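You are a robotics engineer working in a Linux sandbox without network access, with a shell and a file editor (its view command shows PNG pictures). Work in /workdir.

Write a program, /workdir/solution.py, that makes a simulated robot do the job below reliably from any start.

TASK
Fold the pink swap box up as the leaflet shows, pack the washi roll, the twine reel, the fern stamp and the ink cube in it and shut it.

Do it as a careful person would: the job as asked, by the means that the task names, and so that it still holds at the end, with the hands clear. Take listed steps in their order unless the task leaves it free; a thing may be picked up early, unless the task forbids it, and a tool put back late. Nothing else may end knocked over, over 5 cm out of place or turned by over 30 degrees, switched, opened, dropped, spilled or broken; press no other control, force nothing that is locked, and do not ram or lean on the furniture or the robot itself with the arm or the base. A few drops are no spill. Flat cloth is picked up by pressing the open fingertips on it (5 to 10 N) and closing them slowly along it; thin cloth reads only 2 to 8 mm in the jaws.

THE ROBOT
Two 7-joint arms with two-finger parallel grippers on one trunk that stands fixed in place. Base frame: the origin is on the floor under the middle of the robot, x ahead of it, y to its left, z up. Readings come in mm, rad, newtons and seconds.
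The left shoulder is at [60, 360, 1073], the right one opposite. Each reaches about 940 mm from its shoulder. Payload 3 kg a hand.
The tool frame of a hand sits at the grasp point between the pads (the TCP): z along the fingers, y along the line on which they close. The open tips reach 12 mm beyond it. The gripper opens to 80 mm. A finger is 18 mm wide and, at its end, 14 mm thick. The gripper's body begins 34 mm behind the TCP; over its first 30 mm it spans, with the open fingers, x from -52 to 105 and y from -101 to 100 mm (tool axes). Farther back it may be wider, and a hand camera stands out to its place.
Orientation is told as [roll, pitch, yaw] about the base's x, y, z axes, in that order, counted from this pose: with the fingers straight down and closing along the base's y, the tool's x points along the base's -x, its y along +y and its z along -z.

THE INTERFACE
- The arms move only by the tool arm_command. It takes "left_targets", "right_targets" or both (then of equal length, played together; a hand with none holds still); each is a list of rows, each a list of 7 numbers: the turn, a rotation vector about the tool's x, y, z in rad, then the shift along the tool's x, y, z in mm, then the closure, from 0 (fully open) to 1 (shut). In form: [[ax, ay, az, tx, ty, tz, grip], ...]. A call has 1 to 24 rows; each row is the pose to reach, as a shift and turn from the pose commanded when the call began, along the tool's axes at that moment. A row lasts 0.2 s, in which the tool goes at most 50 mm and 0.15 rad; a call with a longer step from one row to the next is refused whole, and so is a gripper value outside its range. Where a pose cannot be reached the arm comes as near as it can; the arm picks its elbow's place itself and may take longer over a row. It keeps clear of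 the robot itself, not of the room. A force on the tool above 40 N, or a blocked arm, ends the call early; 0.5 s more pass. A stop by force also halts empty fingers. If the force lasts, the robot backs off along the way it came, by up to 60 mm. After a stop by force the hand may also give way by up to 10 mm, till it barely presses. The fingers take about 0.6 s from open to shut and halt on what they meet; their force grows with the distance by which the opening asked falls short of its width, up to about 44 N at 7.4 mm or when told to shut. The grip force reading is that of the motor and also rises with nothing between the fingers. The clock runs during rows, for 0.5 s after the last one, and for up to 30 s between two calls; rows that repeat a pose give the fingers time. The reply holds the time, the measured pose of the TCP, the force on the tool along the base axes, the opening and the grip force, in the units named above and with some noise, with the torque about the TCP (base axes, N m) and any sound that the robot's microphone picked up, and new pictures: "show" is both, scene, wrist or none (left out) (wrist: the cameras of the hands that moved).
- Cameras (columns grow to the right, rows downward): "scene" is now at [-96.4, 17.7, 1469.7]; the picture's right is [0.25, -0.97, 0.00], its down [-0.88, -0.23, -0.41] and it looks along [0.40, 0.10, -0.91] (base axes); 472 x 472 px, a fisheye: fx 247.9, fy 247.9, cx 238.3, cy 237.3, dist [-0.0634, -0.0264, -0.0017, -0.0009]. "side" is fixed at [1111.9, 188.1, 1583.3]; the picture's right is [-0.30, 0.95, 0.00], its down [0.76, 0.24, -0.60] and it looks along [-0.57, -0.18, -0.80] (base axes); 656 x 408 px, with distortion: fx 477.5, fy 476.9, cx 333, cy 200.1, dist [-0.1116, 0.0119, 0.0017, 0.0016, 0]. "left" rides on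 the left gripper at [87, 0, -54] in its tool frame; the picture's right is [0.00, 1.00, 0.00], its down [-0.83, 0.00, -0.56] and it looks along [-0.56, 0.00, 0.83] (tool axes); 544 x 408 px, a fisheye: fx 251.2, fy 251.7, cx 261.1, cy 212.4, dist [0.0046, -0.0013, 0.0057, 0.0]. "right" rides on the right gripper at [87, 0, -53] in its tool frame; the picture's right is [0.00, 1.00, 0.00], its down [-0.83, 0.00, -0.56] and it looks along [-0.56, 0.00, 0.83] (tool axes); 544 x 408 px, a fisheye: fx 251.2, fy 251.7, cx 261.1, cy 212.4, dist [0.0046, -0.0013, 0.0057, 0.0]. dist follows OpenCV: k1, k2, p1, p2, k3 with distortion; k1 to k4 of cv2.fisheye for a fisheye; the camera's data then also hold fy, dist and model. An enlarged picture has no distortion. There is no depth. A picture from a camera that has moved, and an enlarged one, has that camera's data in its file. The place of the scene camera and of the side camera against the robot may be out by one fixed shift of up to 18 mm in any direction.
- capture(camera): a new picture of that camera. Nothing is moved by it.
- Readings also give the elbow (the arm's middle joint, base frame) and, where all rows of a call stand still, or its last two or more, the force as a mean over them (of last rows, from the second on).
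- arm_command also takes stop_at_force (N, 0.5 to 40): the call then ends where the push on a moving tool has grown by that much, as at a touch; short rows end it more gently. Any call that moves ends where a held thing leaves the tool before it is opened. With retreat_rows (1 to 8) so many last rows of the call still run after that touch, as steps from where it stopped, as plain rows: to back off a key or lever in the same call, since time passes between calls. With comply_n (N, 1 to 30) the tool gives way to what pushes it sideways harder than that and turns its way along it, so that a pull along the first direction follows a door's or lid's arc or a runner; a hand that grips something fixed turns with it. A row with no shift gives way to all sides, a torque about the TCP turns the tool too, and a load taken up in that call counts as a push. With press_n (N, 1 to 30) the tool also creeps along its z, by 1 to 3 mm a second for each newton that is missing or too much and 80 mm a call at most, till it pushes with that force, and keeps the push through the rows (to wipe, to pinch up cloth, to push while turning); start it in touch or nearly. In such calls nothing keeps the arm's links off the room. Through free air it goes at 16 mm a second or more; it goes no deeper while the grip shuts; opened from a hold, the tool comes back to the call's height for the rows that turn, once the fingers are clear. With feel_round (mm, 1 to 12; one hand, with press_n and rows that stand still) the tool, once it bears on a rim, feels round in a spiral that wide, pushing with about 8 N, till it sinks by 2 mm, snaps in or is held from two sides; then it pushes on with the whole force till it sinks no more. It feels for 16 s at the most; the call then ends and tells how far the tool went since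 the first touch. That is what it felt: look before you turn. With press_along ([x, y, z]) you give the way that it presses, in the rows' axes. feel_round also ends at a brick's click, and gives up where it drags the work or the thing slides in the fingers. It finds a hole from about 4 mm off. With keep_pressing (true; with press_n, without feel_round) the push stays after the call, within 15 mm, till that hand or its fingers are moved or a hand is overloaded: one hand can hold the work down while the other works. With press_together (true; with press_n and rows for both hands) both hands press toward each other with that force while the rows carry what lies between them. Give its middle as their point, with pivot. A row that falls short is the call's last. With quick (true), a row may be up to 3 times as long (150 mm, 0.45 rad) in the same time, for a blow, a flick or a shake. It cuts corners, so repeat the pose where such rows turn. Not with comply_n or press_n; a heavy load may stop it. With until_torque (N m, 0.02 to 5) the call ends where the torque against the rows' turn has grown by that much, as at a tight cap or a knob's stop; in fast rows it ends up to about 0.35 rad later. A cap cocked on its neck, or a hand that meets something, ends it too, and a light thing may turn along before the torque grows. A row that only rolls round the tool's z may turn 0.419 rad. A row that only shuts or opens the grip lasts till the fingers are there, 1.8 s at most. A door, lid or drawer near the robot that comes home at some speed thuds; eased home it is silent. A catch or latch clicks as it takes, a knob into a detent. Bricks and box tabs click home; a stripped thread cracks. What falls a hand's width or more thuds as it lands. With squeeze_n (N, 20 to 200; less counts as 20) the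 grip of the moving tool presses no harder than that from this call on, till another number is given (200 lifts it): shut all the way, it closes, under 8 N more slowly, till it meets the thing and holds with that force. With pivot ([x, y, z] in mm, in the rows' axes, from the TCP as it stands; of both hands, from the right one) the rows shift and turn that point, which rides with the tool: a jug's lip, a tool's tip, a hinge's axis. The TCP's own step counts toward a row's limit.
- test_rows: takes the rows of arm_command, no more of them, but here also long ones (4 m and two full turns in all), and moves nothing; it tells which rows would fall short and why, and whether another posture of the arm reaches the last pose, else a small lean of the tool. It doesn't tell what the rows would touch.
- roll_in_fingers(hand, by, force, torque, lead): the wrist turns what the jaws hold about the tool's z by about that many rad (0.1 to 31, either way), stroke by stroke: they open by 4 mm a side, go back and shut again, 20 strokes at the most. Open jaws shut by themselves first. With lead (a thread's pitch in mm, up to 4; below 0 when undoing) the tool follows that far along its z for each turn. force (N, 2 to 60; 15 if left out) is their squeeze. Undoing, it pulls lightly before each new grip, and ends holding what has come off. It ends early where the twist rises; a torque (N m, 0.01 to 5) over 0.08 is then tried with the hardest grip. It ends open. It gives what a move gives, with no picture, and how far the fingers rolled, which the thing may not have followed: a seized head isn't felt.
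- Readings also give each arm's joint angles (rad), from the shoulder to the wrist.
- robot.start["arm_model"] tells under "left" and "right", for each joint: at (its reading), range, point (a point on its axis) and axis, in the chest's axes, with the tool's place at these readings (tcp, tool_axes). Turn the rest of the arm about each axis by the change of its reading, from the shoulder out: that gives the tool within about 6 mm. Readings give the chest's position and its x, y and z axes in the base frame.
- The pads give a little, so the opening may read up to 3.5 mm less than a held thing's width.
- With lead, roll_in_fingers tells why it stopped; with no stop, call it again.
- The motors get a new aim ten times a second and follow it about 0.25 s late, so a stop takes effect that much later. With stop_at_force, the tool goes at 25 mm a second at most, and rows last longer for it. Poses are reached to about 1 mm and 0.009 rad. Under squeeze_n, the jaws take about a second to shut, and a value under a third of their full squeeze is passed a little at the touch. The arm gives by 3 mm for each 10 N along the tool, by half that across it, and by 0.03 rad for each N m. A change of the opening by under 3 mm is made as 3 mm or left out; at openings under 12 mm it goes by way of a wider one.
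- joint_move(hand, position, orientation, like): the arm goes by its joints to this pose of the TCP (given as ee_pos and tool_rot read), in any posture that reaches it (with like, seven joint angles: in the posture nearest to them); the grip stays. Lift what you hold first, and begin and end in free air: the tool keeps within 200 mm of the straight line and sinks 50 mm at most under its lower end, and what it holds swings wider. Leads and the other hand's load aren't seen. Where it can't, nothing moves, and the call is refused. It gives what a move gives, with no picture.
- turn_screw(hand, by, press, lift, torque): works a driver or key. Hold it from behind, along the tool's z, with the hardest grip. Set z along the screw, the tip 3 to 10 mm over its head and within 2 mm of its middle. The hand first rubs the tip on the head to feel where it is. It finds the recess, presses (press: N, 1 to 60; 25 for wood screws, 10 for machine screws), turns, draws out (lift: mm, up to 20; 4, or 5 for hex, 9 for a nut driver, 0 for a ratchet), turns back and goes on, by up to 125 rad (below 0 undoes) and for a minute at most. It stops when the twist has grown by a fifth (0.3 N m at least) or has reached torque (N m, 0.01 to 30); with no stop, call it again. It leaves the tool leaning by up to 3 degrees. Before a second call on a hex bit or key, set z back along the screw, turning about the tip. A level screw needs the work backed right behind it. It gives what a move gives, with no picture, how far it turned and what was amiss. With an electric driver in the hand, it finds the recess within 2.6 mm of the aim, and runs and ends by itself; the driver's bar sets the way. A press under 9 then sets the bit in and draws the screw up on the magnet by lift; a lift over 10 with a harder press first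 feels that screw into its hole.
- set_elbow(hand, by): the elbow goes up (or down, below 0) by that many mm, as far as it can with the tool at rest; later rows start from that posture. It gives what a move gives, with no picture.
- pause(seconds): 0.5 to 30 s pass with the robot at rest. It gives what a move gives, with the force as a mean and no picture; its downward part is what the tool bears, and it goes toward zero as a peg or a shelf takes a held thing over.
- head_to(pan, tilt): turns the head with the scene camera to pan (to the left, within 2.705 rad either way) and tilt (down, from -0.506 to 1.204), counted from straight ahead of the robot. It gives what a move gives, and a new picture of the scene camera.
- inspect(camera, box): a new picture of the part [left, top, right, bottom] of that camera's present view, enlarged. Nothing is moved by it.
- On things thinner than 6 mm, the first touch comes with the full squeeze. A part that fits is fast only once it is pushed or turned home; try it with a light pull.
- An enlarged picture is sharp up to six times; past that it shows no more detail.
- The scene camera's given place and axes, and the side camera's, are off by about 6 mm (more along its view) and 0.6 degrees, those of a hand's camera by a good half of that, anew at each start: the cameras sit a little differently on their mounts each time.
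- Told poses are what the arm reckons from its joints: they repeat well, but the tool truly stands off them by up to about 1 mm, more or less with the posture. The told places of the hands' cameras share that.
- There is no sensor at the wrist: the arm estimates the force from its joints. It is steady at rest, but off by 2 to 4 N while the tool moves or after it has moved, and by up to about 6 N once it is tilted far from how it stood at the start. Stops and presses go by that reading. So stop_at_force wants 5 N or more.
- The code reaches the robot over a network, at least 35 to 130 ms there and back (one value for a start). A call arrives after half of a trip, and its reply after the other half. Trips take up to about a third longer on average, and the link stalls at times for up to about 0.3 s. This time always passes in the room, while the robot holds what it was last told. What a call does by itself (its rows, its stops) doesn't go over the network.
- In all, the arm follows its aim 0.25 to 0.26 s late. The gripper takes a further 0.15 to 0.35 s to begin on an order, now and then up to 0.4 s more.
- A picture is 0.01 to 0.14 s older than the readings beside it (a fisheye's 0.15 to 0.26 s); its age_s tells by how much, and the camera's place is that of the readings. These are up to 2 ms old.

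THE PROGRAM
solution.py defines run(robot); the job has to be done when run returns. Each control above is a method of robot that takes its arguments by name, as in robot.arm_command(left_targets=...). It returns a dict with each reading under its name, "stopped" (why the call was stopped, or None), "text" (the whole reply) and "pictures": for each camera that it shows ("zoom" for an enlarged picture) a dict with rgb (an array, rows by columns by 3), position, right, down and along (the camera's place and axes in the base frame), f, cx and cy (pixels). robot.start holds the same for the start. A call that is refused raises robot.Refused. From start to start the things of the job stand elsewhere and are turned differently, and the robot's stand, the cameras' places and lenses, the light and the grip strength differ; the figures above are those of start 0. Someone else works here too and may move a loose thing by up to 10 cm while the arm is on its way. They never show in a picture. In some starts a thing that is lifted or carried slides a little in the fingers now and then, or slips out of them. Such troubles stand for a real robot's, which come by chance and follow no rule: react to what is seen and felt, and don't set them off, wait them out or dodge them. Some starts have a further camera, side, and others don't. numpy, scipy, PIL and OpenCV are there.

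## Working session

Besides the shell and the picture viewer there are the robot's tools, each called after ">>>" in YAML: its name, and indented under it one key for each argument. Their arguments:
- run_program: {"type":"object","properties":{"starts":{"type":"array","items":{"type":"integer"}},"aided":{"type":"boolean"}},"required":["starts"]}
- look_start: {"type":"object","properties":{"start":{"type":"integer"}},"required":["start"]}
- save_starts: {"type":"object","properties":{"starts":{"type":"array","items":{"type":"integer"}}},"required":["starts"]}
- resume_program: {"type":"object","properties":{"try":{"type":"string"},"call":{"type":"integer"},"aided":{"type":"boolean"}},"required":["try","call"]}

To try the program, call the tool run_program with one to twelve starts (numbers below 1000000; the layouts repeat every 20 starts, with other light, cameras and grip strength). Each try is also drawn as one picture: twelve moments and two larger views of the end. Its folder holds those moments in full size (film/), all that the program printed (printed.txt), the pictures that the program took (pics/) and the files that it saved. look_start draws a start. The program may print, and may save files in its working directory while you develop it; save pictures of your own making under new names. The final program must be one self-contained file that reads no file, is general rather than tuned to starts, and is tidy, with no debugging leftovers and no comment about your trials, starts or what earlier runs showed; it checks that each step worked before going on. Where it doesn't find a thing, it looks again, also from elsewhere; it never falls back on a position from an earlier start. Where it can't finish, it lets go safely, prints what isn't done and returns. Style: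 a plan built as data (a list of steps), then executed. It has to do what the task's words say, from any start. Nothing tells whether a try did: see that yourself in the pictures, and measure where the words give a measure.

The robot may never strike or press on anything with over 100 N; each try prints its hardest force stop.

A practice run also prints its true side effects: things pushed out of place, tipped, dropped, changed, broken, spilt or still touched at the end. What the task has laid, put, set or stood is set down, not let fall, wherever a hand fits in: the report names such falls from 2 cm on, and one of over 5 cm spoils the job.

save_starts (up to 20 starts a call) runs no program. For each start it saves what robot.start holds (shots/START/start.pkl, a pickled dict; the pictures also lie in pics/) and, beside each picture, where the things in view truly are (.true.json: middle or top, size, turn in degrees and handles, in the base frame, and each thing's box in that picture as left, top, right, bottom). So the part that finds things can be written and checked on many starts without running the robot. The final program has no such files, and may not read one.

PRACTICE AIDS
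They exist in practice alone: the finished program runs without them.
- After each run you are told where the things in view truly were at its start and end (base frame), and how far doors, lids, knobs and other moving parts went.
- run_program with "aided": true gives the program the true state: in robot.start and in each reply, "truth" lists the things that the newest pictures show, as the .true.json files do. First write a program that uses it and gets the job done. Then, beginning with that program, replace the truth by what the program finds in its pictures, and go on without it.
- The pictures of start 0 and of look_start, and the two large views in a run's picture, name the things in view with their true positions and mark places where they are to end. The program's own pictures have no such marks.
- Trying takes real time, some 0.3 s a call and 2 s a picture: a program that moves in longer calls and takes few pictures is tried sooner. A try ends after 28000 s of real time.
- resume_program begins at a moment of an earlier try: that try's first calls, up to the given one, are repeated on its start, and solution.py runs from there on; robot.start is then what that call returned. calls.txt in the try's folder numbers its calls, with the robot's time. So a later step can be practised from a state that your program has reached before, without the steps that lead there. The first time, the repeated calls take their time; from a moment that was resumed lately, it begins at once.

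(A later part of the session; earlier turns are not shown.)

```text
truly, parts that move: pink swap box left side turns from 90 (shut) to 0 (open) degrees: 0 at the start, 0 to 140.2 on the way, 89.6 at the end; pink swap box left back ear turns from 90 (shut) to 0 (open) degrees: 0 at the start, -12.2 to 156.7 on the way, 91.4 at the end; pink swap box back wall turns from 90 (shut) to 0 (open) degrees: -0 at the start, -1 to 90.6 on the way, 90.6 at the end; pink swap box left front ear turns from 90 (shut) to 0 (open) degrees: -0 at the start, -12.2 to 151.1 on the way, 89.5 at the end; pink swap box front wall turns from 90 (shut) to 0 (open) degrees: -0 at the start, -0 to 90.7 on the way, 89.3 at the end; pink swap box wall top turns from 90 (shut) to 0 (open) degrees: 0 at the start, 0 to 97.3 on the way, 92.8 at the end; pink swap box right side turns from 90 (shut) to 0 (open) degrees: 0 at the start, 0 to 142.2 on the way, 89.6 at the end; pink swap box inner wall turns from 90 (shut) to 0 (open) degrees: 0 at the start, 0 to 109.1 on the way, 86.3 at the end
The box is folded, packed and shut.

start 773363: the program ran to its end; ended at 1101 s after 644 calls; force stops 1, the hardest at 40 N; side effects: none; picture: runs/128_start773363/film.png
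truly, at the start (base frame, mm): pink swap box middle [725.0, 219.0, 761.0], turned -1.0 degrees; washi roll middle [655.0, -88.0, 774.0], turned 4.0 degrees; pink swap box inside top [725.0, 221.0, 763.0], turned -1.0 degrees; twine reel middle [735.0, -82.0, 779.0], turned 4.0 degrees; fern stamp middle [661.0, -168.0, 775.0], turned 8.0 degrees; ink cube middle [741.0, -162.0, 774.0], turned -1.0 degrees; pink swap box left side middle [630.0, 221.0, 761.0], turned to 0.0 degrees (shut 90.0, open 0.0); pink swap box left front ear middle [628.0, 118.0, 761.0], turned to -0.0 degrees (shut 90.0, open 0.0); pink swap box left back ear middle [631.0, 321.0, 761.0], turned to 0.0 degrees (shut 90.0, open 0.0); pink swap box front wall middle [724.0, 119.0, 761.0], turned to -0.0 degrees (shut 90.0, open 0.0); pink swap box wall top middle [723.0, 94.0, 761.0], turned to 0.0 degrees (shut 90.0, open 0.0); pink swap box inner wall middle [723.0, 69.0, 761.0], turned to 0.0 degrees (shut 90.0, open 0.0); cream goods tray middle [698.0, -125.0, 766.0], turned 4.0 degrees; pink swap box back wall middle [727.0, 320.0, 761.0], turned to -0.0 degrees (shut 90.0, open 0.0); pink swap box left lid wing middle [642.0, 420.0, 761.0], turned to 0.0 degrees (shut 90.0, open 0.0); pink swap box right side middle [821.0, 218.0, 761.0], turned to 0.0 degrees (shut 90.0, open 0.0)
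truly, at the end (base frame, mm): pink swap box middle [635.0, 139.0, 761.0], turned -5.0 degrees; washi roll middle [608.0, 177.0, 773.0], turned 65.0 degrees; pink swap box inside top [635.0, 140.0, 763.0], turned -5.0 degrees; twine reel middle [669.0, 175.0, 778.0], turned -61.0 degrees; fern stamp middle [662.0, 110.0, 774.0], turned -4.0 degrees; ink cube middle [605.0, 118.0, 773.0], turned -95.0 degrees; pink swap box wall top middle [629.0, 63.0, 804.0], turned to 91.0 degrees (shut 90.0, open 0.0); pink swap box front wall middle [628.0, 60.0, 783.0], turned to 89.3 degrees (shut 90.0, open 0.0); pink swap box inner wall middle [629.0, 67.0, 783.0], turned to 88.1 degrees (shut 90.0, open 0.0); pink swap box right front ear middle [676.0, 59.0, 783.0], turned to 89.5 degrees (shut 90.0, open 0.0); pink swap box left front ear middle [582.0, 67.0, 783.0], turned to 89.5 degrees (shut 90.0, open 0.0); pink swap box lid flap middle [630.0, 73.0, 781.0], turned to 98.5 degrees (shut 90.0, open 0.0); cream goods tray middle [698.0, -125.0, 766.0], turned 4.0 degrees; pink swap box lid middle [635.0, 143.0, 801.0], turned to 92.2 degrees (shut 90.0, open 0.0); pink swap box back wall middle [641.0, 217.0, 783.0], turned to 90.6 degrees (shut 90.0, open 0.0); pink swap box left back ear middle [591.0, 218.0, 783.0], turned to 90.0 degrees (shut 90.0, open 0.0)
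truly, parts that move: pink swap box left side turns from 90 (shut) to 0 (open) degrees: 0 at the start, 0 to 139.8 on the way, 89.7 at the end; pink swap box left front ear turns from 90 (shut) to 0 (open) degrees: -0 at the start, -11.3 to 151.8 on the way, 89.5 at the end; pink swap box left back ear turns from 90 (shut) to 0 (open) degrees: 0 at the start, -11.3 to 152.8 on the way, 90 at the end; pink swap box front wall turns from 90 (shut) to 0 (open) degrees: -0 at the start, -0 to 90.6 on the way, 89.3 at the end; pink swap box wall top turns from 90 (shut) to 0 (open) degrees: 0 at the start, 0 to 97.9 on the way, 91 at the end; pink swap box inner wall turns from 90 (shut) to 0 (open) degrees: 0 at the start, 0 to 106.3 on the way, 88.1 at the end; pink swap box back wall turns from 90 (shut) to 0 (open) degrees: -0 at the start, -1.1 to 90.6 on the way, 90.6 at the end; pink swap box left lid wing turns from 90 (shut) to 0 (open) degrees: 0 at the start, -0.1 to 108.8 on the way, 87.5 at the end
Trouble in "slide the blank into place": stopped in row 2 (left hand): the force on the tool passed its limit at 40 N (the readings are from after the stop); the commanded pose is now the measured one
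Trouble in "pack the twine reel": stopped in row 4 (right hand): the held thing left the tool; the commanded pose is now the measured one
The box is folded, packed and shut.

start 784484: the program ran to its end; ended at 1102 s after 635 calls; force stops 0; side effects: none; picture: runs/128_start784484/film.png
truly, at the start (base frame, mm): pink swap box middle [580.0, 232.0, 761.0], turned 25.0 degrees; washi roll middle [595.0, -53.0, 774.0], turned -81.0 degrees; pink swap box inside top [580.0, 234.0, 763.0], turned 25.0 degrees; twine reel middle [608.0, -132.0, 779.0], turned -81.0 degrees; fern stamp middle [516.0, -66.0, 775.0], turned -77.0 degrees; ink cube middle [529.0, -145.0, 774.0], turned -86.0 degrees; pink swap box left back ear middle [451.0, 282.0, 761.0], turned to 0.0 degrees (shut 90.0, open 0.0); pink swap box left side middle [494.0, 192.0, 761.0], turned to 0.0 degrees (shut 90.0, open 0.0); pink swap box back wall middle [538.0, 323.0, 761.0], turned to -0.0 degrees (shut 90.0, open 0.0); pink swap box left lid wing middle [418.0, 376.0, 761.0], turned to 0.0 degrees (shut 90.0, open 0.0); pink swap box lid middle [497.0, 410.0, 761.0], turned to -0.0 degrees (shut 90.0, open 0.0); cream goods tray middle [562.0, -99.0, 766.0], turned -81.0 degrees; pink swap box left front ear middle [537.0, 98.0, 761.0], turned to -0.0 degrees (shut 90.0, open 0.0); pink swap box right back ear middle [624.0, 363.0, 761.0], turned to 0.0 degrees (shut 90.0, open 0.0); pink swap box front wall middle [623.0, 141.0, 761.0], turned to -0.0 degrees (shut 90.0, open 0.0); pink swap box right side middle [667.0, 273.0, 761.0], turned to -0.0 degrees (shut 90.0, open 0.0)
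truly, at the end (base frame, mm): pink swap box middle [535.0, 163.0, 761.0], turned -3.0 degrees; washi roll middle [510.0, 201.0, 773.0], turned -19.0 degrees; pink swap box inside top [536.0, 165.0, 763.0], turned -3.0 degrees; twine reel middle [567.0, 200.0, 778.0], turned -149.0 degrees; fern stamp middle [564.0, 137.0, 774.0], turned -3.0 degrees; ink cube middle [504.0, 142.0, 773.0], turned -3.0 degrees; pink swap box wall top middle [531.0, 87.0, 804.0], turned to 92.1 degrees (shut 90.0, open 0.0); pink swap box front wall middle [531.0, 84.0, 783.0], turned to 89.3 degrees (shut 90.0, open 0.0); pink swap box inner wall middle [531.0, 91.0, 783.0], turned to 86.9 degrees (shut 90.0, open 0.0); pink swap box left front ear middle [484.0, 90.0, 783.0], turned to 89.5 degrees (shut 90.0, open 0.0); pink swap box right front ear middle [578.0, 84.0, 783.0], turned to 89.5 degrees (shut 90.0, open 0.0); pink swap box lid flap middle [532.0, 97.0, 782.0], turned to 98.2 degrees (shut 90.0, open 0.0); cream goods tray middle [562.0, -99.0, 766.0], turned -80.0 degrees; pink swap box lid middle [536.0, 167.0, 801.0], turned to 91.8 degrees (shut 90.0, open 0.0); pink swap box back wall middle [540.0, 242.0, 783.0], turned to 90.6 degrees (shut 90.0, open 0.0); pink swap box left back ear middle [490.0, 241.0, 783.0], turned to 90.0 degrees (shut 90.0, open 0.0)
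truly, parts that move: pink swap box left back ear turns from 90 (shut) to 0 (open) degrees: 0 at the start, -10.1 to 149.9 on the way, 90 at the end; pink swap box left side turns from 90 (shut) to 0 (open) degrees: 0 at the start, 0 to 139.2 on the way, 89.9 at the end; pink swap box back wall turns from 90 (shut) to 0 (open) degrees: -0 at the start, -1 to 90.6 on the way, 90.6 at the end; pink swap box left lid wing turns from 90 (shut) to 0 (open) degrees: 0 at the start, 0 to 106.3 on the way, 87.5 at the end; pink swap box lid turns from 90 (shut) to 0 (open) degrees: -0 at the start, -0.6 to 91.8 on the way, 91.8 at the end; pink swap box left front ear turns from 90 (shut) to 0 (open) degrees: -0 at the start, -10.1 to 151.3 on the way, 89.5 at the end; pink swap box right back ear turns from 90 (shut) to 0 (open) degrees: 0 at the start, -13.4 to 150.8 on the way, 90 at the end; pink swap box front wall turns from 90 (shut) to 0 (open) degrees: -0 at the start, -0 to 91.2 on the way, 89.3 at the end
The box is folded, packed and shut.

start 795605: the program ran to its end; ended at 1258 s after 731 calls; force stops 0; side effects: none; picture: runs/128_start795605/film.png
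truly, at the start (base frame, mm): pink swap box middle [502.0, 80.0, 761.0], turned -1.0 degrees; washi roll middle [419.0, -237.0, 774.0], turned 30.0 degrees; pink swap box inside top [502.0, 82.0, 763.0], turned -1.0 degrees; twine reel middle [488.0, -197.0, 779.0], turned 30.0 degrees; fern stamp middle [459.0, -307.0, 775.0], turned 34.0 degrees; ink cube middle [528.0, -267.0, 774.0], turned 25.0 degrees; pink swap box left side middle [406.0, 82.0, 761.0], turned to 0.0 degrees (shut 90.0, open 0.0); pink swap box left front ear middle [404.0, -20.0, 761.0], turned to -0.0 degrees (shut 90.0, open 0.0); pink swap box front wall middle [500.0, -20.0, 761.0], turned to -0.0 degrees (shut 90.0, open 0.0); pink swap box wall top middle [499.0, -45.0, 761.0], turned to 0.0 degrees (shut 90.0, open 0.0); pink swap box left back ear middle [409.0, 182.0, 761.0], turned to 0.0 degrees (shut 90.0, open 0.0); pink swap box inner wall middle [499.0, -70.0, 761.0], turned to 0.0 degrees (shut 90.0, open 0.0); cream goods tray middle [474.0, -252.0, 766.0], turned 30.0 degrees; pink swap box back wall middle [504.0, 181.0, 761.0], turned to -0.0 degrees (shut 90.0, open 0.0); pink swap box right side middle [598.0, 78.0, 761.0], turned to 0.0 degrees (shut 90.0, open 0.0); pink swap box right front ear middle [595.0, -25.0, 761.0], turned to -0.0 degrees (shut 90.0, open 0.0)
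truly, at the end (base frame, mm): pink swap box middle [482.0, 136.0, 761.0], turned -5.0 degrees; washi roll middle [455.0, 175.0, 773.0], turned 90.0 degrees; pink swap box inside top [483.0, 138.0, 763.0], turned -5.0 degrees; twine reel middle [515.0, 171.0, 778.0], turned -40.0 degrees; fern stamp middle [509.0, 108.0, 774.0], turned -4.0 degrees; ink cube middle [448.0, 114.0, 773.0], turned 86.0 degrees; pink swap box wall top middle [476.0, 60.0, 804.0], turned to 91.5 degrees (shut 90.0, open 0.0); pink swap box front wall middle [475.0, 57.0, 783.0], turned to 89.3 degrees (shut 90.0, open 0.0); pink swap box inner wall middle [476.0, 64.0, 783.0], turned to 87.5 degrees (shut 90.0, open 0.0); pink swap box right front ear middle [523.0, 56.0, 783.0], turned to 89.5 degrees (shut 90.0, open 0.0); pink swap box left front ear middle [429.0, 64.0, 783.0], turned to 89.5 degrees (shut 90.0, open 0.0); pink swap box lid flap middle [477.0, 71.0, 782.0], turned to 102.9 degrees (shut 90.0, open 0.0); pink swap box lid middle [483.0, 141.0, 802.0], turned to 91.6 degrees (shut 90.0, open 0.0); pink swap box back wall middle [489.0, 215.0, 783.0], turned to 90.6 degrees (shut 90.0, open 0.0); pink swap box right back ear middle [539.0, 207.0, 783.0], turned to 90.0 degrees (shut 90.0, open 0.0); pink swap box left back ear middle [440.0, 216.0, 783.0], turned to 90.1 degrees (shut 90.0, open 0.0)
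truly, parts that move: pink swap box left side turns from 90 (shut) to 0 (open) degrees: 0 at the start, 0 to 140 on the way, 89.6 at the end; pink swap box left front ear turns from 90 (shut) to 0 (open) degrees: -0 at the start, -11.8 to 152.7 on the way, 89.5 at the end; pink swap box front wall turns from 90 (shut) to 0 (open) degrees: -0 at the start, -0 to 90.6 on the way, 89.3 at the end; pink swap box wall top turns from 90 (shut) to 0 (open) degrees: 0 at the start, 0 to 98.1 on the way, 91.5 at the end; pink swap box left back ear turns from 90 (shut) to 0 (open) degrees: 0 at the start, -11.7 to 152.1 on the way, 90.1 at the end; pink swap box inner wall turns from 90 (shut) to 0 (open) degrees: 0 at the start, 0 to 109.4 on the way, 87.5 at the end; pink swap box back wall turns from 90 (shut) to 0 (open) degrees: -0 at the start, -1.1 to 90.6 on the way, 90.6 at the end; pink swap box right side turns from 90 (shut) to 0 (open) degrees: 0 at the start, 0 to 140.6 on the way, 89.3 at the end
The box is folded, packed and shut.

start 806726: the program ran to its end; ended at 1256 s after 721 calls; force stops 0; side effects: none; picture: runs/128_start806726/film.png
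truly, at the start (base frame, mm): pink swap box middle [524.0, 226.0, 761.0], turned -1.0 degrees; washi roll middle [458.0, -81.0, 774.0], turned -20.0 degrees; pink swap box inside top [524.0, 227.0, 763.0], turned -1.0 degrees; twine reel middle [533.0, -108.0, 779.0], turned -20.0 degrees; fern stamp middle [431.0, -156.0, 775.0], turned -16.0 degrees; ink cube middle [506.0, -183.0, 774.0], turned -25.0 degrees; box leaflet middle [715.0, 350.0, 883.0], turned -90.0 degrees; pink swap box right side middle [620.0, 224.0, 761.0], turned to 0.0 degrees (shut 90.0, open 0.0); pink swap box right front ear middle [618.0, 121.0, 761.0], turned to -0.0 degrees (shut 90.0, open 0.0); pink swap box front wall middle [523.0, 125.0, 761.0], turned to -0.0 degrees (shut 90.0, open 0.0); pink swap box wall top middle [522.0, 100.0, 761.0], turned to 0.0 degrees (shut 90.0, open 0.0); pink swap box right back ear middle [621.0, 324.0, 761.0], turned to 0.0 degrees (shut 90.0, open 0.0); pink swap box back wall middle [526.0, 326.0, 761.0], turned to -0.0 degrees (shut 90.0, open 0.0); pink swap box inner wall middle [522.0, 75.0, 761.0], turned to 0.0 degrees (shut 90.0, open 0.0); cream goods tray middle [482.0, -132.0, 766.0], turned -20.0 degrees; pink swap box left side middle [428.0, 227.0, 761.0], turned to 0.0 degrees (shut 90.0, open 0.0)
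truly, at the end (base frame, mm): pink swap box middle [484.0, 139.0, 761.0], turned -5.0 degrees; washi roll middle [457.0, 178.0, 773.0], turned 40.0 degrees; pink swap box inside top [484.0, 141.0, 763.0], turned -5.0 degrees; twine reel middle [517.0, 174.0, 778.0], turned -90.0 degrees; fern stamp middle [509.0, 110.0, 774.0], turned -4.0 degrees; ink cube middle [452.0, 117.0, 773.0], turned -94.0 degrees; pink swap box wall top middle [477.0, 64.0, 804.0], turned to 93.1 degrees (shut 90.0, open 0.0); pink swap box front wall middle [477.0, 60.0, 783.0], turned to 89.3 degrees (shut 90.0, open 0.0); pink swap box inner wall middle [478.0, 67.0, 783.0], turned to 85.9 degrees (shut 90.0, open 0.0); pink swap box right front ear middle [524.0, 60.0, 783.0], turned to 89.5 degrees (shut 90.0, open 0.0); pink swap box left front ear middle [431.0, 68.0, 783.0], turned to 89.5 degrees (shut 90.0, open 0.0); pink swap box lid flap middle [478.0, 75.0, 781.0], turned to 102.6 degrees (shut 90.0, open 0.0); cream goods tray middle [482.0, -132.0, 766.0], turned -20.0 degrees; pink swap box lid middle [484.0, 144.0, 801.0], turned to 92.3 degrees (shut 90.0, open 0.0); box leaflet middle [715.0, 350.0, 883.0], turned -90.0 degrees; pink swap box back wall middle [490.0, 218.0, 783.0], turned to 90.6 degrees (shut 90.0, open 0.0)
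truly, parts that move: pink swap box right side turns from 90 (shut) to 0 (open) degrees: 0 at the start, 0 to 140.8 on the way, 89.5 at the end; pink swap box right front ear turns from 90 (shut) to 0 (open) degrees: -0 at the start, -13.4 to 150.6 on the way, 89.5 at the end; pink swap box front wall turns from 90 (shut) to 0 (open) degrees: -0 at the start, -0 to 90.7 on the way, 89.3 at the end; pink swap box wall top turns from 90 (shut) to 0 (open) degrees: 0 at the start, 0 to 97.6 on the way, 93.1 at the end; pink swap box right back ear turns from 90 (shut) to 0 (open) degrees: 0 at the start, -13.4 to 152.3 on the way, 90 at the end; pink swap box back wall turns from 90 (shut) to 0 (open) degrees: -0 at the start, -1.1 to 90.6 on the way, 90.6 at the end; pink swap box inner wall turns from 90 (shut) to 0 (open) degrees: 0 at the start, 0 to 108.3 on the way, 85.9 at the end; pink swap box left side turns from 90 (shut) to 0 (open) degrees: 0 at the start, 0 to 140.7 on the way, 89.9 at the end
The box is folded, packed and shut.

start 817847: the program ran to its end; ended at 1135 s after 672 calls; force stops 0; side effects: none; picture: runs/128_start817847/film.png
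truly, at the start (base frame, mm): pink swap box middle [541.0, 128.0, 761.0], turned 6.0 degrees; washi roll middle [585.0, -123.0, 774.0], turned -105.0 degrees; pink swap box inside top [541.0, 130.0, 763.0], turned 6.0 degrees; twine reel middle [564.0, -200.0, 779.0], turned -105.0 degrees; fern stamp middle [508.0, -102.0, 775.0], turned -101.0 degrees; ink cube middle [487.0, -179.0, 774.0], turned -110.0 degrees; pink swap box back wall middle [531.0, 228.0, 761.0], turned to -0.0 degrees (shut 90.0, open 0.0); pink swap box left back ear middle [436.0, 218.0, 761.0], turned to 0.0 degrees (shut 90.0, open 0.0); pink swap box left side middle [446.0, 118.0, 761.0], turned to 0.0 degrees (shut 90.0, open 0.0); pink swap box lid middle [521.0, 323.0, 761.0], turned to 0.0 degrees (shut 90.0, open 0.0); pink swap box left lid wing middle [435.0, 317.0, 761.0], turned to 0.0 degrees (shut 90.0, open 0.0); pink swap box right back ear middle [626.0, 237.0, 761.0], turned to 0.0 degrees (shut 90.0, open 0.0); pink swap box right side middle [636.0, 138.0, 761.0], turned to 0.0 degrees (shut 90.0, open 0.0); pink swap box front wall middle [551.0, 28.0, 761.0], turned to -0.0 degrees (shut 90.0, open 0.0); pink swap box left front ear middle [457.0, 16.0, 761.0], turned to -0.0 degrees (shut 90.0, open 0.0); box leaflet middle [757.0, 256.0, 883.0], turned -91.0 degrees
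truly, at the end (base frame, mm): pink swap box middle [524.0, 139.0, 761.0], turned -3.0 degrees; washi roll middle [497.0, 177.0, 773.0], turned -43.0 degrees; pink swap box inside top [524.0, 140.0, 763.0], turned -3.0 degrees; twine reel middle [559.0, 177.0, 778.0], turned -173.0 degrees; fern stamp middle [554.0, 112.0, 774.0], turned 178.0 degrees; ink cube middle [497.0, 116.0, 773.0], turned 177.0 degrees; pink swap box wall top middle [520.0, 63.0, 804.0], turned to 92.2 degrees (shut 90.0, open 0.0); pink swap box front wall middle [520.0, 59.0, 783.0], turned to 89.3 degrees (shut 90.0, open 0.0); pink swap box inner wall middle [520.0, 67.0, 783.0], turned to 86.8 degrees (shut 90.0, open 0.0); pink swap box right front ear middle [567.0, 60.0, 783.0], turned to 89.5 degrees (shut 90.0, open 0.0); pink swap box left front ear middle [473.0, 66.0, 783.0], turned to 89.5 degrees (shut 90.0, open 0.0); pink swap box lid flap middle [521.0, 74.0, 781.0], turned to 101.1 degrees (shut 90.0, open 0.0); cream goods tray middle [536.0, -151.0, 766.0], turned -105.0 degrees; pink swap box lid middle [525.0, 143.0, 801.0], turned to 92.1 degrees (shut 90.0, open 0.0); pink swap box back wall middle [529.0, 217.0, 783.0], turned to 90.6 degrees (shut 90.0, open 0.0); pink swap box left back ear middle [479.0, 217.0, 783.0], turned to 90.1 degrees (shut 90.0, open 0.0)
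truly, parts that move: pink swap box back wall turns from 90 (shut) to 0 (open) degrees: -0 at the start, -1 to 90.6 on the way, 90.6 at the end; pink swap box left back ear turns from 90 (shut) to 0 (open) degrees: 0 at the start, -12.9 to 153.7 on the way, 90.1 at the end; pink swap box left side turns from 90 (shut) to 0 (open) degrees: 0 at the start, 0 to 140.5 on the way, 89.8 at the end; pink swap box lid turns from 90 (shut) to 0 (open) degrees: 0 at the start, -0.5 to 92.1 on the way, 92.1 at the end; pink swap box left lid wing turns from 90 (shut) to 0 (open) degrees: 0 at the start, 0 to 106.2 on the way, 87.5 at the end; pink swap box right back ear turns from 90 (shut) to 0 (open) degrees: 0 at the start, -13.2 to 152.1 on the way, 90 at the end; pink swap box right side turns from 90 (shut) to 0 (open) degrees: 0 at the start, 0 to 140.7 on the way, 89.4 at the end; pink swap box front wall turns from 90 (shut) to 0 (open) degrees: -0 at the start, -0 to 90.7 on the way, 89.3 at the end
The box is folded, packed and shut.

start 828968: the program ran to its end; ended at 1093 s after 643 calls; force stops 0; side effects: none; picture: runs/128_start828968/film.png
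truly, at the start (base frame, mm): pink swap box middle [650.0, 86.0, 761.0], turned -2.0 degrees; washi roll middle [677.0, -186.0, 774.0], turned -105.0 degrees; pink swap box inside top [650.0, 88.0, 763.0], turned -2.0 degrees; twine reel middle [657.0, -263.0, 779.0], turned -105.0 degrees; fern stamp middle [600.0, -166.0, 775.0], turned -101.0 degrees; ink cube middle [580.0, -243.0, 774.0], turned -110.0 degrees; pink swap box back wall middle [654.0, 187.0, 761.0], turned to -0.0 degrees (shut 90.0, open 0.0); pink swap box left side middle [555.0, 90.0, 761.0], turned to 0.0 degrees (shut 90.0, open 0.0); pink swap box right side middle [746.0, 83.0, 761.0], turned to 0.0 degrees (shut 90.0, open 0.0); pink swap box front wall middle [646.0, -14.0, 761.0], turned to -0.0 degrees (shut 90.0, open 0.0); pink swap box left back ear middle [559.0, 190.0, 761.0], turned to 0.0 degrees (shut 90.0, open 0.0); pink swap box right back ear middle [749.0, 183.0, 761.0], turned to 0.0 degrees (shut 90.0, open 0.0); pink swap box wall top middle [645.0, -39.0, 761.0], turned to 0.0 degrees (shut 90.0, open 0.0); pink swap box left front ear middle [551.0, -13.0, 761.0], turned to -0.0 degrees (shut 90.0, open 0.0); box leaflet middle [865.0, 250.0, 883.0], turned -90.0 degrees; pink swap box right front ear middle [742.0, -20.0, 761.0], turned to -0.0 degrees (shut 90.0, open 0.0)
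truly, at the end (base frame, mm): pink swap box middle [586.0, 138.0, 761.0], turned -3.0 degrees; washi roll middle [556.0, 176.0, 773.0], turned -43.0 degrees; pink swap box inside top [586.0, 140.0, 763.0], turned -3.0 degrees; twine reel middle [617.0, 175.0, 778.0], turned -172.0 degrees; fern stamp middle [614.0, 111.0, 774.0], turned 177.0 degrees; ink cube middle [554.0, 114.0, 773.0], turned 177.0 degrees; pink swap box wall top middle [582.0, 62.0, 805.0], turned to 90.5 degrees (shut 90.0, open 0.0); pink swap box front wall middle [582.0, 59.0, 783.0], turned to 89.3 degrees (shut 90.0, open 0.0); pink swap box inner wall middle [582.0, 66.0, 783.0], turned to 88.5 degrees (shut 90.0, open 0.0); pink swap box right front ear middle [629.0, 60.0, 783.0], turned to 89.5 degrees (shut 90.0, open 0.0); pink swap box left front ear middle [535.0, 65.0, 783.0], turned to 89.5 degrees (shut 90.0, open 0.0); pink swap box lid flap middle [583.0, 73.0, 781.0], turned to 101.5 degrees (shut 90.0, open 0.0); pink swap box lid middle [586.0, 143.0, 801.0], turned to 92.2 degrees (shut 90.0, open 0.0); pink swap box back wall middle [589.0, 217.0, 783.0], turned to 90.6 degrees (shut 90.0, open 0.0); pink swap box left back ear middle [539.0, 216.0, 783.0], turned to 90.1 degrees (shut 90.0, open 0.0); pink swap box right back ear middle [639.0, 212.0, 783.0], turned to 90.0 degrees (shut 90.0, open 0.0)
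truly, parts that move: pink swap box back wall turns from 90 (shut) to 0 (open) degrees: -0 at the start, -1 to 90.6 on the way, 90.6 at the end; pink swap box left side turns from 90 (shut) to 0 (open) degrees: 0 at the start, 0 to 139.8 on the way, 89.7 at the end; pink swap box right side turns from 90 (shut) to 0 (open) degrees: 0 at the start, 0 to 139.3 on the way, 89.4 at the end; pink swap box front wall turns from 90 (shut) to 0 (open) degrees: -0 at the start, -0 to 90.6 on the way, 89.3 at the end; pink swap box left back ear turns from 90 (shut) to 0 (open) degrees: 0 at the start, -11.3 to 153.7 on the way, 90.1 at the end; pink swap box right back ear turns from 90 (shut) to 0 (open) degrees: 0 at the start, -10.3 to 150.4 on the way, 90 at the end; pink swap box wall top turns from 90 (shut) to 0 (open) degrees: 0 at the start, 0 to 96.9 on the way, 90.5 at the end; pink swap box left front ear turns from 90 (shut) to 0 (open) degrees: -0 at the start, -11.3 to 150.6 on the way, 89.5 at the end
The box is folded, packed and shut.

start 840089: the program ran to its end; ended at 1197 s after 674 calls; force stops 0; side effects: none; picture: runs/128_start840089/film.png
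truly, at the start (base frame, mm): pink swap box middle [530.0, 87.0, 761.0], turned 18.0 degrees; washi roll middle [533.0, -227.0, 774.0], turned -176.0 degrees; pink swap box inside top [529.0, 89.0, 763.0], turned 18.0 degrees; twine reel middle [454.0, -233.0, 779.0], turned -176.0 degrees; fern stamp middle [527.0, -147.0, 775.0], turned -172.0 degrees; ink cube middle [447.0, -153.0, 774.0], turned 179.0 degrees; pink swap box back wall middle [499.0, 183.0, 761.0], turned to -0.0 degrees (shut 90.0, open 0.0); pink swap box right back ear middle [591.0, 212.0, 761.0], turned to 0.0 degrees (shut 90.0, open 0.0); box leaflet middle [765.0, 250.0, 883.0], turned -90.0 degrees; pink swap box lid middle [471.0, 275.0, 761.0], turned to -0.0 degrees (shut 90.0, open 0.0); pink swap box right lid wing middle [552.0, 303.0, 761.0], turned to 0.0 degrees (shut 90.0, open 0.0); pink swap box right side middle [621.0, 116.0, 761.0], turned to 0.0 degrees (shut 90.0, open 0.0); pink swap box left back ear middle [409.0, 154.0, 761.0], turned to 0.0 degrees (shut 90.0, open 0.0); cream goods tray middle [490.0, -190.0, 766.0], turned -176.0 degrees; pink swap box left lid wing middle [388.0, 251.0, 761.0], turned to 0.0 degrees (shut 90.0, open 0.0); pink swap box left side middle [439.0, 58.0, 761.0], turned to 0.0 degrees (shut 90.0, open 0.0)
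truly, at the end (base frame, mm): pink swap box middle [523.0, 137.0, 761.0], turned -4.0 degrees; washi roll middle [496.0, 175.0, 773.0], turned -115.0 degrees; pink swap box inside top [523.0, 139.0, 763.0], turned -4.0 degrees; twine reel middle [555.0, 172.0, 778.0], turned 115.0 degrees; fern stamp middle [551.0, 108.0, 774.0], turned 176.0 degrees; ink cube middle [490.0, 116.0, 773.0], turned 86.0 degrees; pink swap box wall top middle [518.0, 61.0, 804.0], turned to 91.9 degrees (shut 90.0, open 0.0); pink swap box front wall middle [517.0, 58.0, 783.0], turned to 89.3 degrees (shut 90.0, open 0.0); pink swap box inner wall middle [518.0, 65.0, 783.0], turned to 87.2 degrees (shut 90.0, open 0.0); pink swap box right front ear middle [565.0, 58.0, 783.0], turned to 89.5 degrees (shut 90.0, open 0.0); pink swap box left front ear middle [471.0, 65.0, 783.0], turned to 89.5 degrees (shut 90.0, open 0.0); pink swap box lid flap middle [518.0, 70.0, 781.0], turned to 95.6 degrees (shut 90.0, open 0.0); pink swap box lid middle [523.0, 142.0, 801.0], turned to 92.1 degrees (shut 90.0, open 0.0); pink swap box back wall middle [529.0, 216.0, 783.0], turned to 90.6 degrees (shut 90.0, open 0.0); cream goods tray middle [490.0, -190.0, 766.0], turned -176.0 degrees; pink swap box left back ear middle [479.0, 216.0, 783.0], turned to 90.0 degrees (shut 90.0, open 0.0)
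truly, parts that move: pink swap box back wall turns from 90 (shut) to 0 (open) degrees: -0 at the start, -1.1 to 90.6 on the way, 90.6 at the end; pink swap box right back ear turns from 90 (shut) to 0 (open) degrees: 0 at the start, -13 to 150.5 on the way, 90 at the end; pink swap box lid turns from 90 (shut) to 0 (open) degrees: -0 at the start, -0.5 to 92.1 on the way, 92.1 at the end; pink swap box right lid wing turns from 90 (shut) to 0 (open) degrees: 0 at the start, 0 to 100.4 on the way, 87.4 at the end; pink swap box right side turns from 90 (shut) to 0 (open) degrees: 0 at the start, 0 to 140.6 on the way, 89.4 at the end; pink swap box left back ear turns from 90 (shut) to 0 (open) degrees: 0 at the start, -10.9 to 150.1 on the way, 90 at the end; pink swap box left lid wing turns from 90 (shut) to 0 (open) degrees: 0 at the start, 0 to 109.7 on the way, 87.5 at the end; pink swap box left side turns from 90 (shut) to 0 (open) degrees: 0 at the start, 0 to 139.6 on the way, 89.8 at the end
The box is folded, packed and shut.
```

```bash
cd /workdir && d=runs/128_start773363; cat $d/printed.txt; grep -n -i -E "stop|force" $d/calls.txt | head -20; sed -n 1,75p $d/calls.txt | cut -c1-200
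```

```text
Trouble in "slide the blank into place": stopped in row 2 (left hand): the force on the tool passed its limit at 40 N (the readings are from after the stop); the commanded pose is now the measured one
Trouble in "pack the twine reel": stopped in row 4 (right hand): the held thing left the tool; the commanded pose is now the measured one
The box is folded, packed and shut.
1 1.4 s head_to
2 3.8 s arm_command
3 3.9 s capture
4 5.0 s arm_command
5 5.1 s capture
6 10.5 s arm_command
7 11.8 s arm_command
8 11.9 s capture
9 15.5 s arm_command
10 15.5 s capture
11 17.7 s arm_command
12 17.7 s capture
13 23.1 s arm_command
14 24.5 s arm_command
15 24.5 s capture
16 28.1 s arm_command
17 28.1 s capture
18 28.2 s inspect
19 31.4 s arm_command
20 34.9 s arm_command
21 36.3 s arm_command
22 36.3 s inspect
23 37.3 s arm_command
24 41.0 s arm_command
25 43.0 s arm_command
26 46.7 s arm_command
27 47.7 s arm_command
28 51.2 s arm_command
29 52.4 s arm_command
30 53.7 s joint_move
31 55.8 s arm_command
32 55.8 s capture
33 60.7 s arm_command
34 62.6 s arm_command
35 63.5 s joint_move
36 63.5 s capture
37 63.6 s capture
38 63.7 s inspect
39 68.0 s arm_command
40 69.4 s arm_command
41 69.4 s inspect
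42 70.8 s arm_command
43 72.3 s arm_command
44 74.2 s arm_command
45 79.6 s arm_command
46 80.4 s arm_command
47 82.1 s arm_command
48 85.7 s arm_command
49 86.6 s arm_command
50 86.7 s capture
51 86.7 s capture
52 86.8 s inspect
53 91.2 s arm_command
54 92.5 s arm_command
55 92.6 s inspect
56 94.0 s arm_command
57 95.6 s arm_command
58 97.5 s arm_command
59 99.0 s arm_command
60 100.4 s arm_command
61 101.7 s arm_command
62 103.5 s arm_command
63 105.5 s arm_command
64 108.6 s arm_command
65 110.3 s arm_command
66 112.1 s arm_command
67 115.6 s arm_command
68 116.6 s arm_command
69 117.9 s arm_command
70 118.8 s joint_move
71 118.8 s capture
72 118.9 s capture
73 119.0 s inspect
74 123.5 s arm_command
75 124.9 s arm_command
```

View /workdir/runs/128_start773363/film.png

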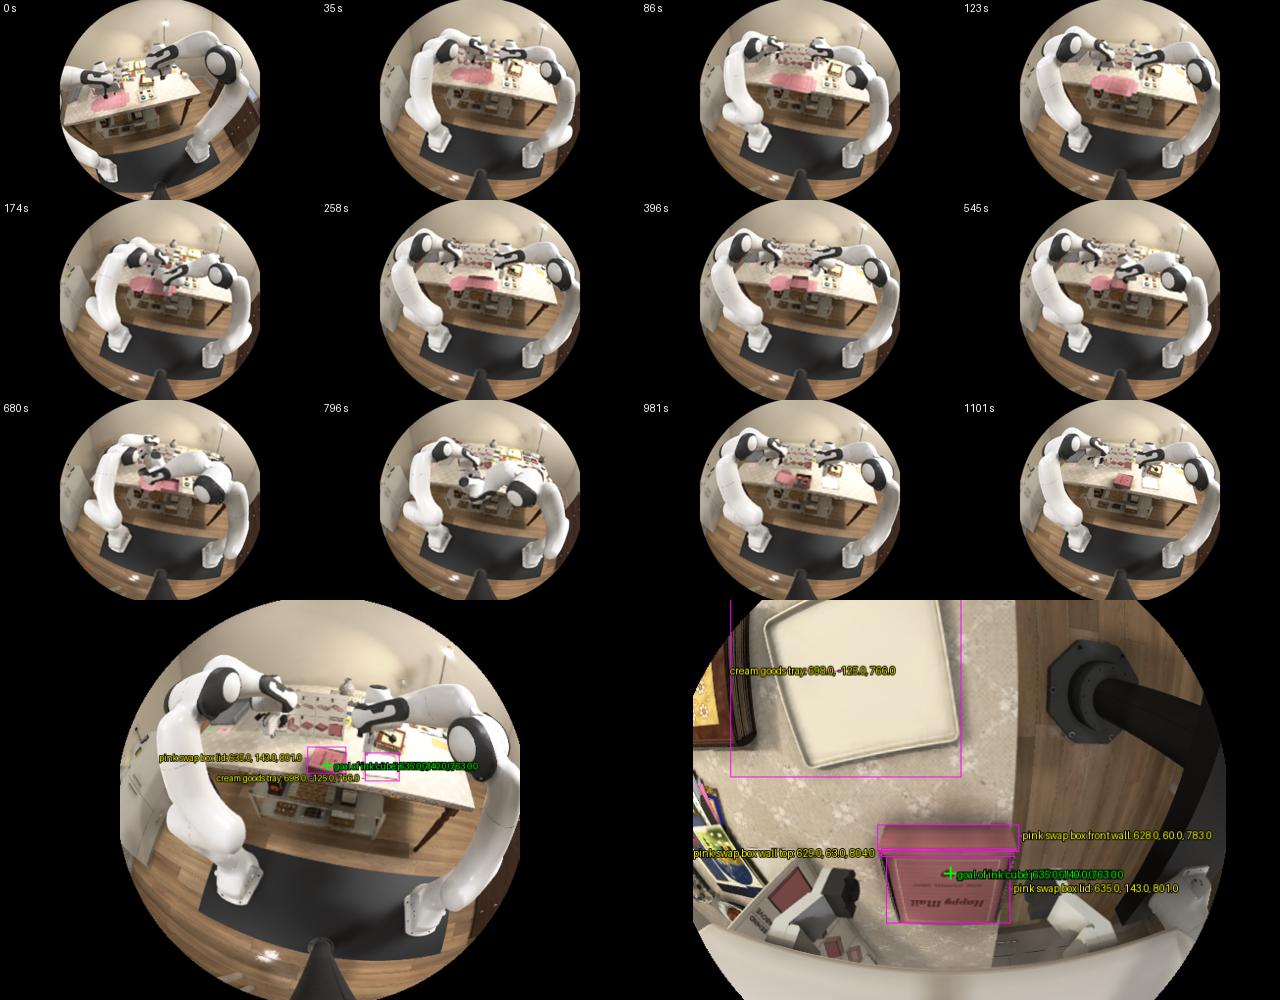

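```bash
cd /workdir && cat mkr.py; cat src/dev_tail.py; sed -n 1,330p src/2_arms.py
```

```text
#!/usr/bin/env python3
"""mkr.py RUN vNN 'step words' [watch function names] -> dev build that resumes at a step with the state of that look"""
import sys,glob,pickle,subprocess,re,numpy as np
run,v,step=sys.argv[1:4]; watch=sys.argv[4:]
d=pickle.load(open(glob.glob(f'runs/{run}/{v}_*.pkl')[0],'rb'))
log=open(f'runs/{run}/log.txt').read()
e=re.search(r'edge (\S+) (\S+)',log); t=re.search(r'tray_end (\S+)',log)
spots={}
for f in sorted(glob.glob(f'runs/{run}/v*.pkl')):
    if f.split('/')[-1][:3]>v: break
    for k,x in pickle.load(open(f,'rb'))['truth'].items():
        if k in('washi roll','twine reel','fern stamp','ink cube'): spots[k]=(x['centre'],x['yaw'])
open('/tmp/dev_resume.py','w').write(f'''
WATCH={watch!r}
_m2=Arms.move
def m2(self,paths,*a,**k):
    import traceback
    fr=[f for f in traceback.extract_stack()[:-1] if f.name not in('go','move','fly','jaws','bear','rise','press')][-1]
    try: return _m2(self,paths,*a,**k)
    finally:
        if fr.name in WATCH:
            cam=CAM[0]
            F=things(self.robot.capture(camera=cam)); 
            T={{TN[k]:v['now'] for k,v in F.items() if k in TN}}; tp=true_place(F) if 'pink swap box' in F else None
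            TRACE[-1]=TRACE[-1].replace(' m2:',' '+fr.name+':')+'\\n        '+str(None if tp is None else tp-CUR[0].sight.place)+' '+' '.join(f'{{k.replace(" ","_")}}={{v:.0f}}' for k,v in T.items() if k in SHOW)
            open('trace.txt','w').write('\\n'.join(TRACE))
Arms.move=m2
CAM=['scene']; SHOW=('back wall','lid','tuck','far wing','near wing','far side','near side','front wall')
def run(robot):
    job=Job(robot); s=job.sight
    s.table={float(d['table'])}; s.place=vec(*{[float(x) for x in d['place']]}); s.angles={ {k:float(x) for k,x in d['angles'].items()} }
    s.mounts={{k:vec(*v) for k,v in { {k:[float(y) for y in x] for k,x in d['mounts'].items()} }.items()}}
    s.edge_point=vec({e.group(1)},150); s.edge_yaw={e.group(2)}; s.tray_end={t.group(1)}
    s.spots={{k:Spot([i for i in ITEMS if i.name==k][0],vec(*p),turn(z=y)) for k,(p,y) in {spots!r}.items()}}; s.tray_middle=np.mean([x.middle for x in s.spots.values()],axis=0)
    s.window=[0,0,400,400]
    view=View(robot.capture(camera='scene')['pictures']['scene'],'scene',np.zeros(6))
    place=vec(*{[float(x) for x in pickle.load(open(glob.glob(f'runs/{run}/v01_*.pkl')[0],'rb'))['p0']]})
    corners = view.project(np.array([(place[0] + x, y, 750) for x in (-290, 170) for y in (min(place[1], 60) - 200, max(place[1], 200) + 340)]))
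    s.window = [int(v) for corner in (corners.min(axis=0), corners.max(axis=0)) for v in np.clip(corner, 0, view.rgb.shape[1::-1])]
    job.arms.clicks=2; job.seated=True; job.look((),{{}})
    k=[i for i,st in enumerate(PLAN) if {step!r} in st.name][0]
    for st in PLAN[k:k+STEPS]:
        if not carry_out(job,st): print('Not done',st.name); return
    print('The box part is done')
STEPS=30
''')
subprocess.run(['./mkd.sh','/tmp/dev_resume.py'],check=True)

# ---- development logging
np.set_printoptions(precision=1,suppress=True,linewidth=200)
_move=Arms.move; _carry=carry_out; CUR=[None]; TRACE=[]
def move(self,paths,*a,**k):
    import traceback
    fr=[f for f in traceback.extract_stack()[:-1] if f.name not in('go','move','fly','jaws','bear','rise','press')][-1]
    try: return _move(self,paths,*a,**k)
    finally:
        r=self.reply; J=CUR[0]; line=f"{r['t']:.1f} {fr.name}:{fr.lineno}"
        for h in paths:
            m=self.measured(h); pl=J.sight.place if J.sight.place is not None else np.zeros(3); Q=turn(z=pl[2]).T
            line+=f" {h[0]} {Q@(m.tip-vec(pl[0],pl[1],J.sight.table))} F{Q@self.force(h)} w{r[h+'_width']} q{','.join('%.2f'%v for v in r[h+'_joint angles'])}"
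        ex=[l for l in r['text'].split('\n') if 'out of reach' in l or l.startswith('heard')]
        if r['stopped']: ex.append(r['stopped'][:70])
        if any('out of reach' in l or 'its limit' in l for l in ex): print('   !!',fr.name,fr.lineno,ex,np.round(r['left_joint angles'],2).tolist(),np.round(r['right_joint angles'],2).tolist())
        TRACE.append(line+' '+' '.join(ex)); open('trace.txt','w').write('\n'.join(TRACE))
Arms.move=move
_init=Job.__init__
def init(self,robot): _init(self,robot); CUR[0]=self
Job.__init__=init
def carry_out(job,step):
    if not step.is_done(job): print(f"{job.arms.reply['t']:.0f} {step.name}"); TRACE.append('== '+step.name)
    return _carry(job,step)
# ---------------------------------------------------------------------------------------------- arms

FINGERS_DOWN = np.diag([-1.0, 1.0, -1.0])
TIP = (0, 0, 12)                            # the end of the fingers, in tool axes
WRIST = 207.0                               # from the grasp point back to the wrist's joint
FINGER_WIDTH, FINGER_THICKNESS, FULL_OPENING = 18.0, 13.3, 80.0
SHOULDER = {'left': vec(60, 360), 'right': vec(60, -360)}
SHOULDER_HEIGHT, ARM_LENGTH, WRIST_OFFSET = 1073.0, 695.0, 88.0
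MIDDLE_YAW = {'left': -45.0, 'right': 45.0}     # of the wrist's range, seen from the shoulder


def attitude(yaw, to_x=0.0, to_y=0.0):
    """Fingers down and turned by yaw, with the wrist leaning toward x and y by so many degrees."""
    return turn(-to_y, to_x, 0) @ turn(z=yaw) @ FINGERS_DOWN


class Pose(NamedTuple):
    """A place of the tool in the base frame, and the jaws' opening (None keeps it)."""
    position: np.ndarray
    axes: np.ndarray
    width: Optional[float] = None

    def raised(self, by):
        return self._replace(position=self.position + by * UP)

    def shifted(self, x, y):
        return self._replace(position=self.position + (x, y, 0))

    def turned(self, rotation, about):
        return Pose(about + rotation @ (self.position - about), rotation @ self.axes, self.width)

    @property
    def tip(self):
        return self.position + self.axes @ TIP

    @property
    def yaw(self):
        return wrap(np.degrees(np.arctan2(-self.axes[1, 0], -self.axes[0, 0])), 90)


def reaches(hand, pose):
    """Whether the wrist of a hand that points down stays well within the arm's length."""
    wrist = pose.position - WRIST * pose.axes[:, 2]
    return np.hypot(np.linalg.norm(wrist[:2] - SHOULDER[hand]) - WRIST_OFFSET, wrist[2] - SHOULDER_HEIGHT) < ARM_LENGTH


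class Arms:
    """Plays paths of base-frame poses on the robot and keeps its latest readings."""

    def __init__(self, robot):
        self.robot = robot
        self.reply = robot.start
        self.aim = {hand: self.measured(hand)._replace(width=self.opening(hand)) for hand in HANDS}
        self.carrying = False
        self.clicks = 0

    def measured(self, hand):
        axes = Rotation.from_euler('xyz', self.reply[f'{hand}_tool_rot']).as_matrix() @ FINGERS_DOWN
        return Pose(vec(*self.reply[f'{hand}_ee_pos']), axes)

    def opening(self, hand):
        return min(max(self.reply[f'{hand}_width'], 0.0), FULL_OPENING)

    def force(self, hand):
        return vec(*self.reply[f'{hand}_contact_force'])

    def settle(self, hand):
        """Counts the next rows from where the hand really is."""
        self.aim[hand] = self.measured(hand)._replace(width=self.aim[hand].width)

    def elbow(self, hand):
        return vec(*self.reply[f'{hand}_elbow'])

    def pause(self, seconds):
        self.reply = self.robot.pause(seconds=seconds)

    @staticmethod
    def _numbers(hand, pose):
        """A pose as position, yaw, leans and opening, with the yaw inside the wrist's range."""
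        back = -pose.axes[:, 2]
        lean = back[:2] * np.degrees(np.arccos(min(back[2], 1.0))) / max(np.hypot(*back[:2]), 1e-9)
        level = turn(lean[1], -lean[0], 0) @ pose.axes @ FINGERS_DOWN
        reach = pose.position[:2] - SHOULDER[hand]
        middle = MIDDLE_YAW[hand] + np.degrees(np.arctan2(reach[1], reach[0]))
        yaw = wrap(np.degrees(np.arctan2(level[1, 0], level[0, 0])), middle)
        return vec(*pose.position, yaw, *lean, pose.width)

    def _rows(self, paths, step, swing):
        """Cuts the paths into rows of equal count, none longer than step and swing."""
        rows = {hand: [] for hand in paths}
        start = dict(self.aim)
        for poses in zip(*paths.values()):
            legs = {}
            for hand, pose in zip(paths, poses):
                pose = pose if pose.width is not None else pose._replace(width=start[hand].width)
                legs[hand] = self._numbers(hand, start[hand]), self._numbers(hand, pose)
                start[hand] = pose
            count = max(max(np.linalg.norm((b - a)[:3]) / step, np.linalg.norm((b - a)[3:6]) / swing)
                        for a, b in legs.values())
            for hand, (a, b) in legs.items():
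                for n in np.linspace(a, b, max(1, int(np.ceil(count - 1e-6))) + 1)[1:]:
                    rows[hand].append(Pose(n[:3], attitude(*n[3:6]), n[6]))
        return rows

    def _target(self, hand, pose):
        now = self.aim[hand]
        rotation = Rotation.from_matrix(now.axes.T @ pose.axes).as_rotvec()
        closure = np.clip(1 - pose.width / FULL_OPENING, 0, 1)
        return [float(v) for v in (*rotation, *now.axes.T @ (pose.position - now.position), closure)]

    def move(self, paths, step=45.0, swing=6.8, dwell=0, **options):
        """Plays a list of poses for each hand. Returns False where the touch asked for ended it."""
        rows = self._rows(paths, step, swing)
        rows = {hand: poses + poses[-1:] * dwell for hand, poses in rows.items()}
        while any(rows.values()):
            batch = {hand: poses[:24] for hand, poses in rows.items()}
            targets = {f'{hand}_targets': [self._target(hand, p) for p in batch[hand]] for hand in batch}
            try:
                self.reply = self.robot.arm_command(**targets, **options)
            except self.robot.Refused as refusal:
                raise Trouble(f'a move was refused: {refusal}') from refusal
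            text, stopped = self.reply['text'], self.reply['stopped'] or ''
            self.clicks += sum(sounds.count('click') for sounds in re.findall(r'heard:.*', text))
            row = re.search(r'row (\d+)', stopped)
            played = int(row.group(1)) if row else 24
            short = 'out of reach' in text
            for hand, poses in batch.items():
                self.aim[hand] = goal = poses[:played][-1]
                if stopped or short or 'press_n' in options:
                    self.settle(hand)
                if short and np.linalg.norm(self.aim[hand].position - goal.position) > 6:
                    raise Trouble('a pose is out of reach')
            if 'as much as' in stopped:
                return False
            if stopped and (self.carrying or 'left the tool' not in stopped):
                raise Trouble(stopped)
            rows = {hand: poses[played:] for hand, poses in rows.items()}
            if stopped:
                rows = self._rows(rows, step, swing)
        return True

    def go(self, hand, *poses, **options):
        return self.move({hand: poses}, **options)

    def jaws(self, hand, width, **options):
        self.go(hand, self.aim[hand]._replace(width=width), dwell=3, **options)

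    def bear(self, hand, newtons, keep=True):
        """Pushes straight down with a force; with keep the push stays while the other hand works."""
        way = [float(v) for v in -UP @ self.aim[hand].axes]
        self.go(hand, self.aim[hand], dwell=6, press_n=newtons, press_along=way, keep_pressing=keep)

    def rise(self, hand, height):
        """Goes straight up until the fingertips are at that height, if they are lower."""
        if height > self.aim[hand].tip[2] + 1:
            self.go(hand, self.aim[hand].raised(height - self.aim[hand].tip[2]), step=30, dwell=1)
            self.settle(hand)

    def swing_elbow(self, hand, to=0.0, slack=0.12):
        """Turns the upper arm to an angle in rad, outward from over the arm, and rights a wrist that has flipped."""
        heading, lift, swing, elbow, roll, bend, spin = self.reply[f'{hand}_joint angles']
        flipped = abs(roll) > 2.0
        if abs(swing - to) < slack and not flipped:
            return
        wrist = (0, 0.7, spin + roll) if flipped else (roll, bend, spin)
        like = [float(v) for v in (heading + swing - to, lift * np.cos(swing), to, elbow, *wrist)]
        position = self.measured(hand).position + 60 * UP * flipped
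        try:
            self.reply = self.robot.joint_move(hand=hand, position=position.tolist(), like=like,
                                               orientation=list(self.reply[f'{hand}_tool_rot']))
        except self.robot.Refused:
            return
        self.settle(hand)

    def fly(self, hand, pose, height, **options):
        """Goes to a pose by way of free air: up to the height, across, and straight down."""
        self.rise(hand, height)
        above = pose.raised(max(0.0, height - pose.tip[2]))
        self.go(hand, above, dwell=1)
        self.swing_elbow(hand, slack=1.1)
        if above.position[2] > pose.position[2] + 1:
            self.go(hand, pose, dwell=1, **options)
        self.settle(hand)
```

```bash
cd /workdir && sed -n 1,45p src/5_job.py; sed -n 75,100p runs/128_start773363/calls.txt
```

```text
# ---------------------------------------------------------------------------------------------- the job

CRUISE = 150                                # fingertips this high over the table clear the open box
SHORTEST_REACH = 480                        # nearer than this the left wrist cannot turn to the box


class Station(NamedTuple):
    """Where the box's middle should stand for a part of the work."""
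    x: float                                # what suits the arms best
    y: float
    depth: tuple                            # least and greatest distance from the table's edge
    room: float                             # least distance from the tray


STATIONS = {
    'blank': Station(0, 170, (40, 40), 205),
    'ears': Station(SHORTEST_REACH, 170, (40, 122), 205),
    'lid': Station(0, 60, (42, 42), 105),
    'wing': Station(520, 60, (42, 82), 98),
    'goods': Station(520, 60, (82, 130), 98),
    'shutting': Station(520, 148, (82, 130), 170),
}


class Job:
    """What is known of the scene, and moves that are given in the box frame."""

    def __init__(self, robot):
        self.arms = Arms(robot)
        self.sight = Sight(robot, self.arms)
        self.attempt = 0
        self.untouched = False              # whether the hands have left the box alone since the last look
        self.holder = 'left'                # the hand that last pinned the card
        self.seated = False                 # whether the rolled wall has been pressed down firmly
        self.missed = False                 # whether the jaws have closed beside the item that they were to take
        self.placed = set()                 # the goods that have been set down in the box

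    @property
    def angle(self):
        return self.sight.angles

    def pose(self, point, axes, by=TIP, width=None, place=None):
        """The pose that puts the tool's point `by` at a point of the box frame."""
        x, y, yaw = self.sight.place if place is None else place
        frame = turn(z=yaw)
75 124.9 s arm_command
76 124.9 s inspect
77 126.3 s arm_command
78 128.0 s arm_command
79 130.0 s arm_command
80 131.2 s arm_command
81 132.5 s arm_command
82 133.8 s arm_command
83 135.7 s arm_command
84 137.6 s arm_command
85 139.1 s arm_command
86 140.9 s arm_command
87 142.6 s arm_command
88 146.2 s arm_command
89 147.1 s arm_command
90 148.4 s arm_command
91 148.4 s capture
92 148.5 s capture
93 148.6 s inspect
94 153.1 s arm_command
95 154.4 s arm_command
96 155.6 s arm_command
97 155.7 s inspect
98 157.0 s arm_command
99 158.9 s arm_command
100 160.8 s arm_command
```

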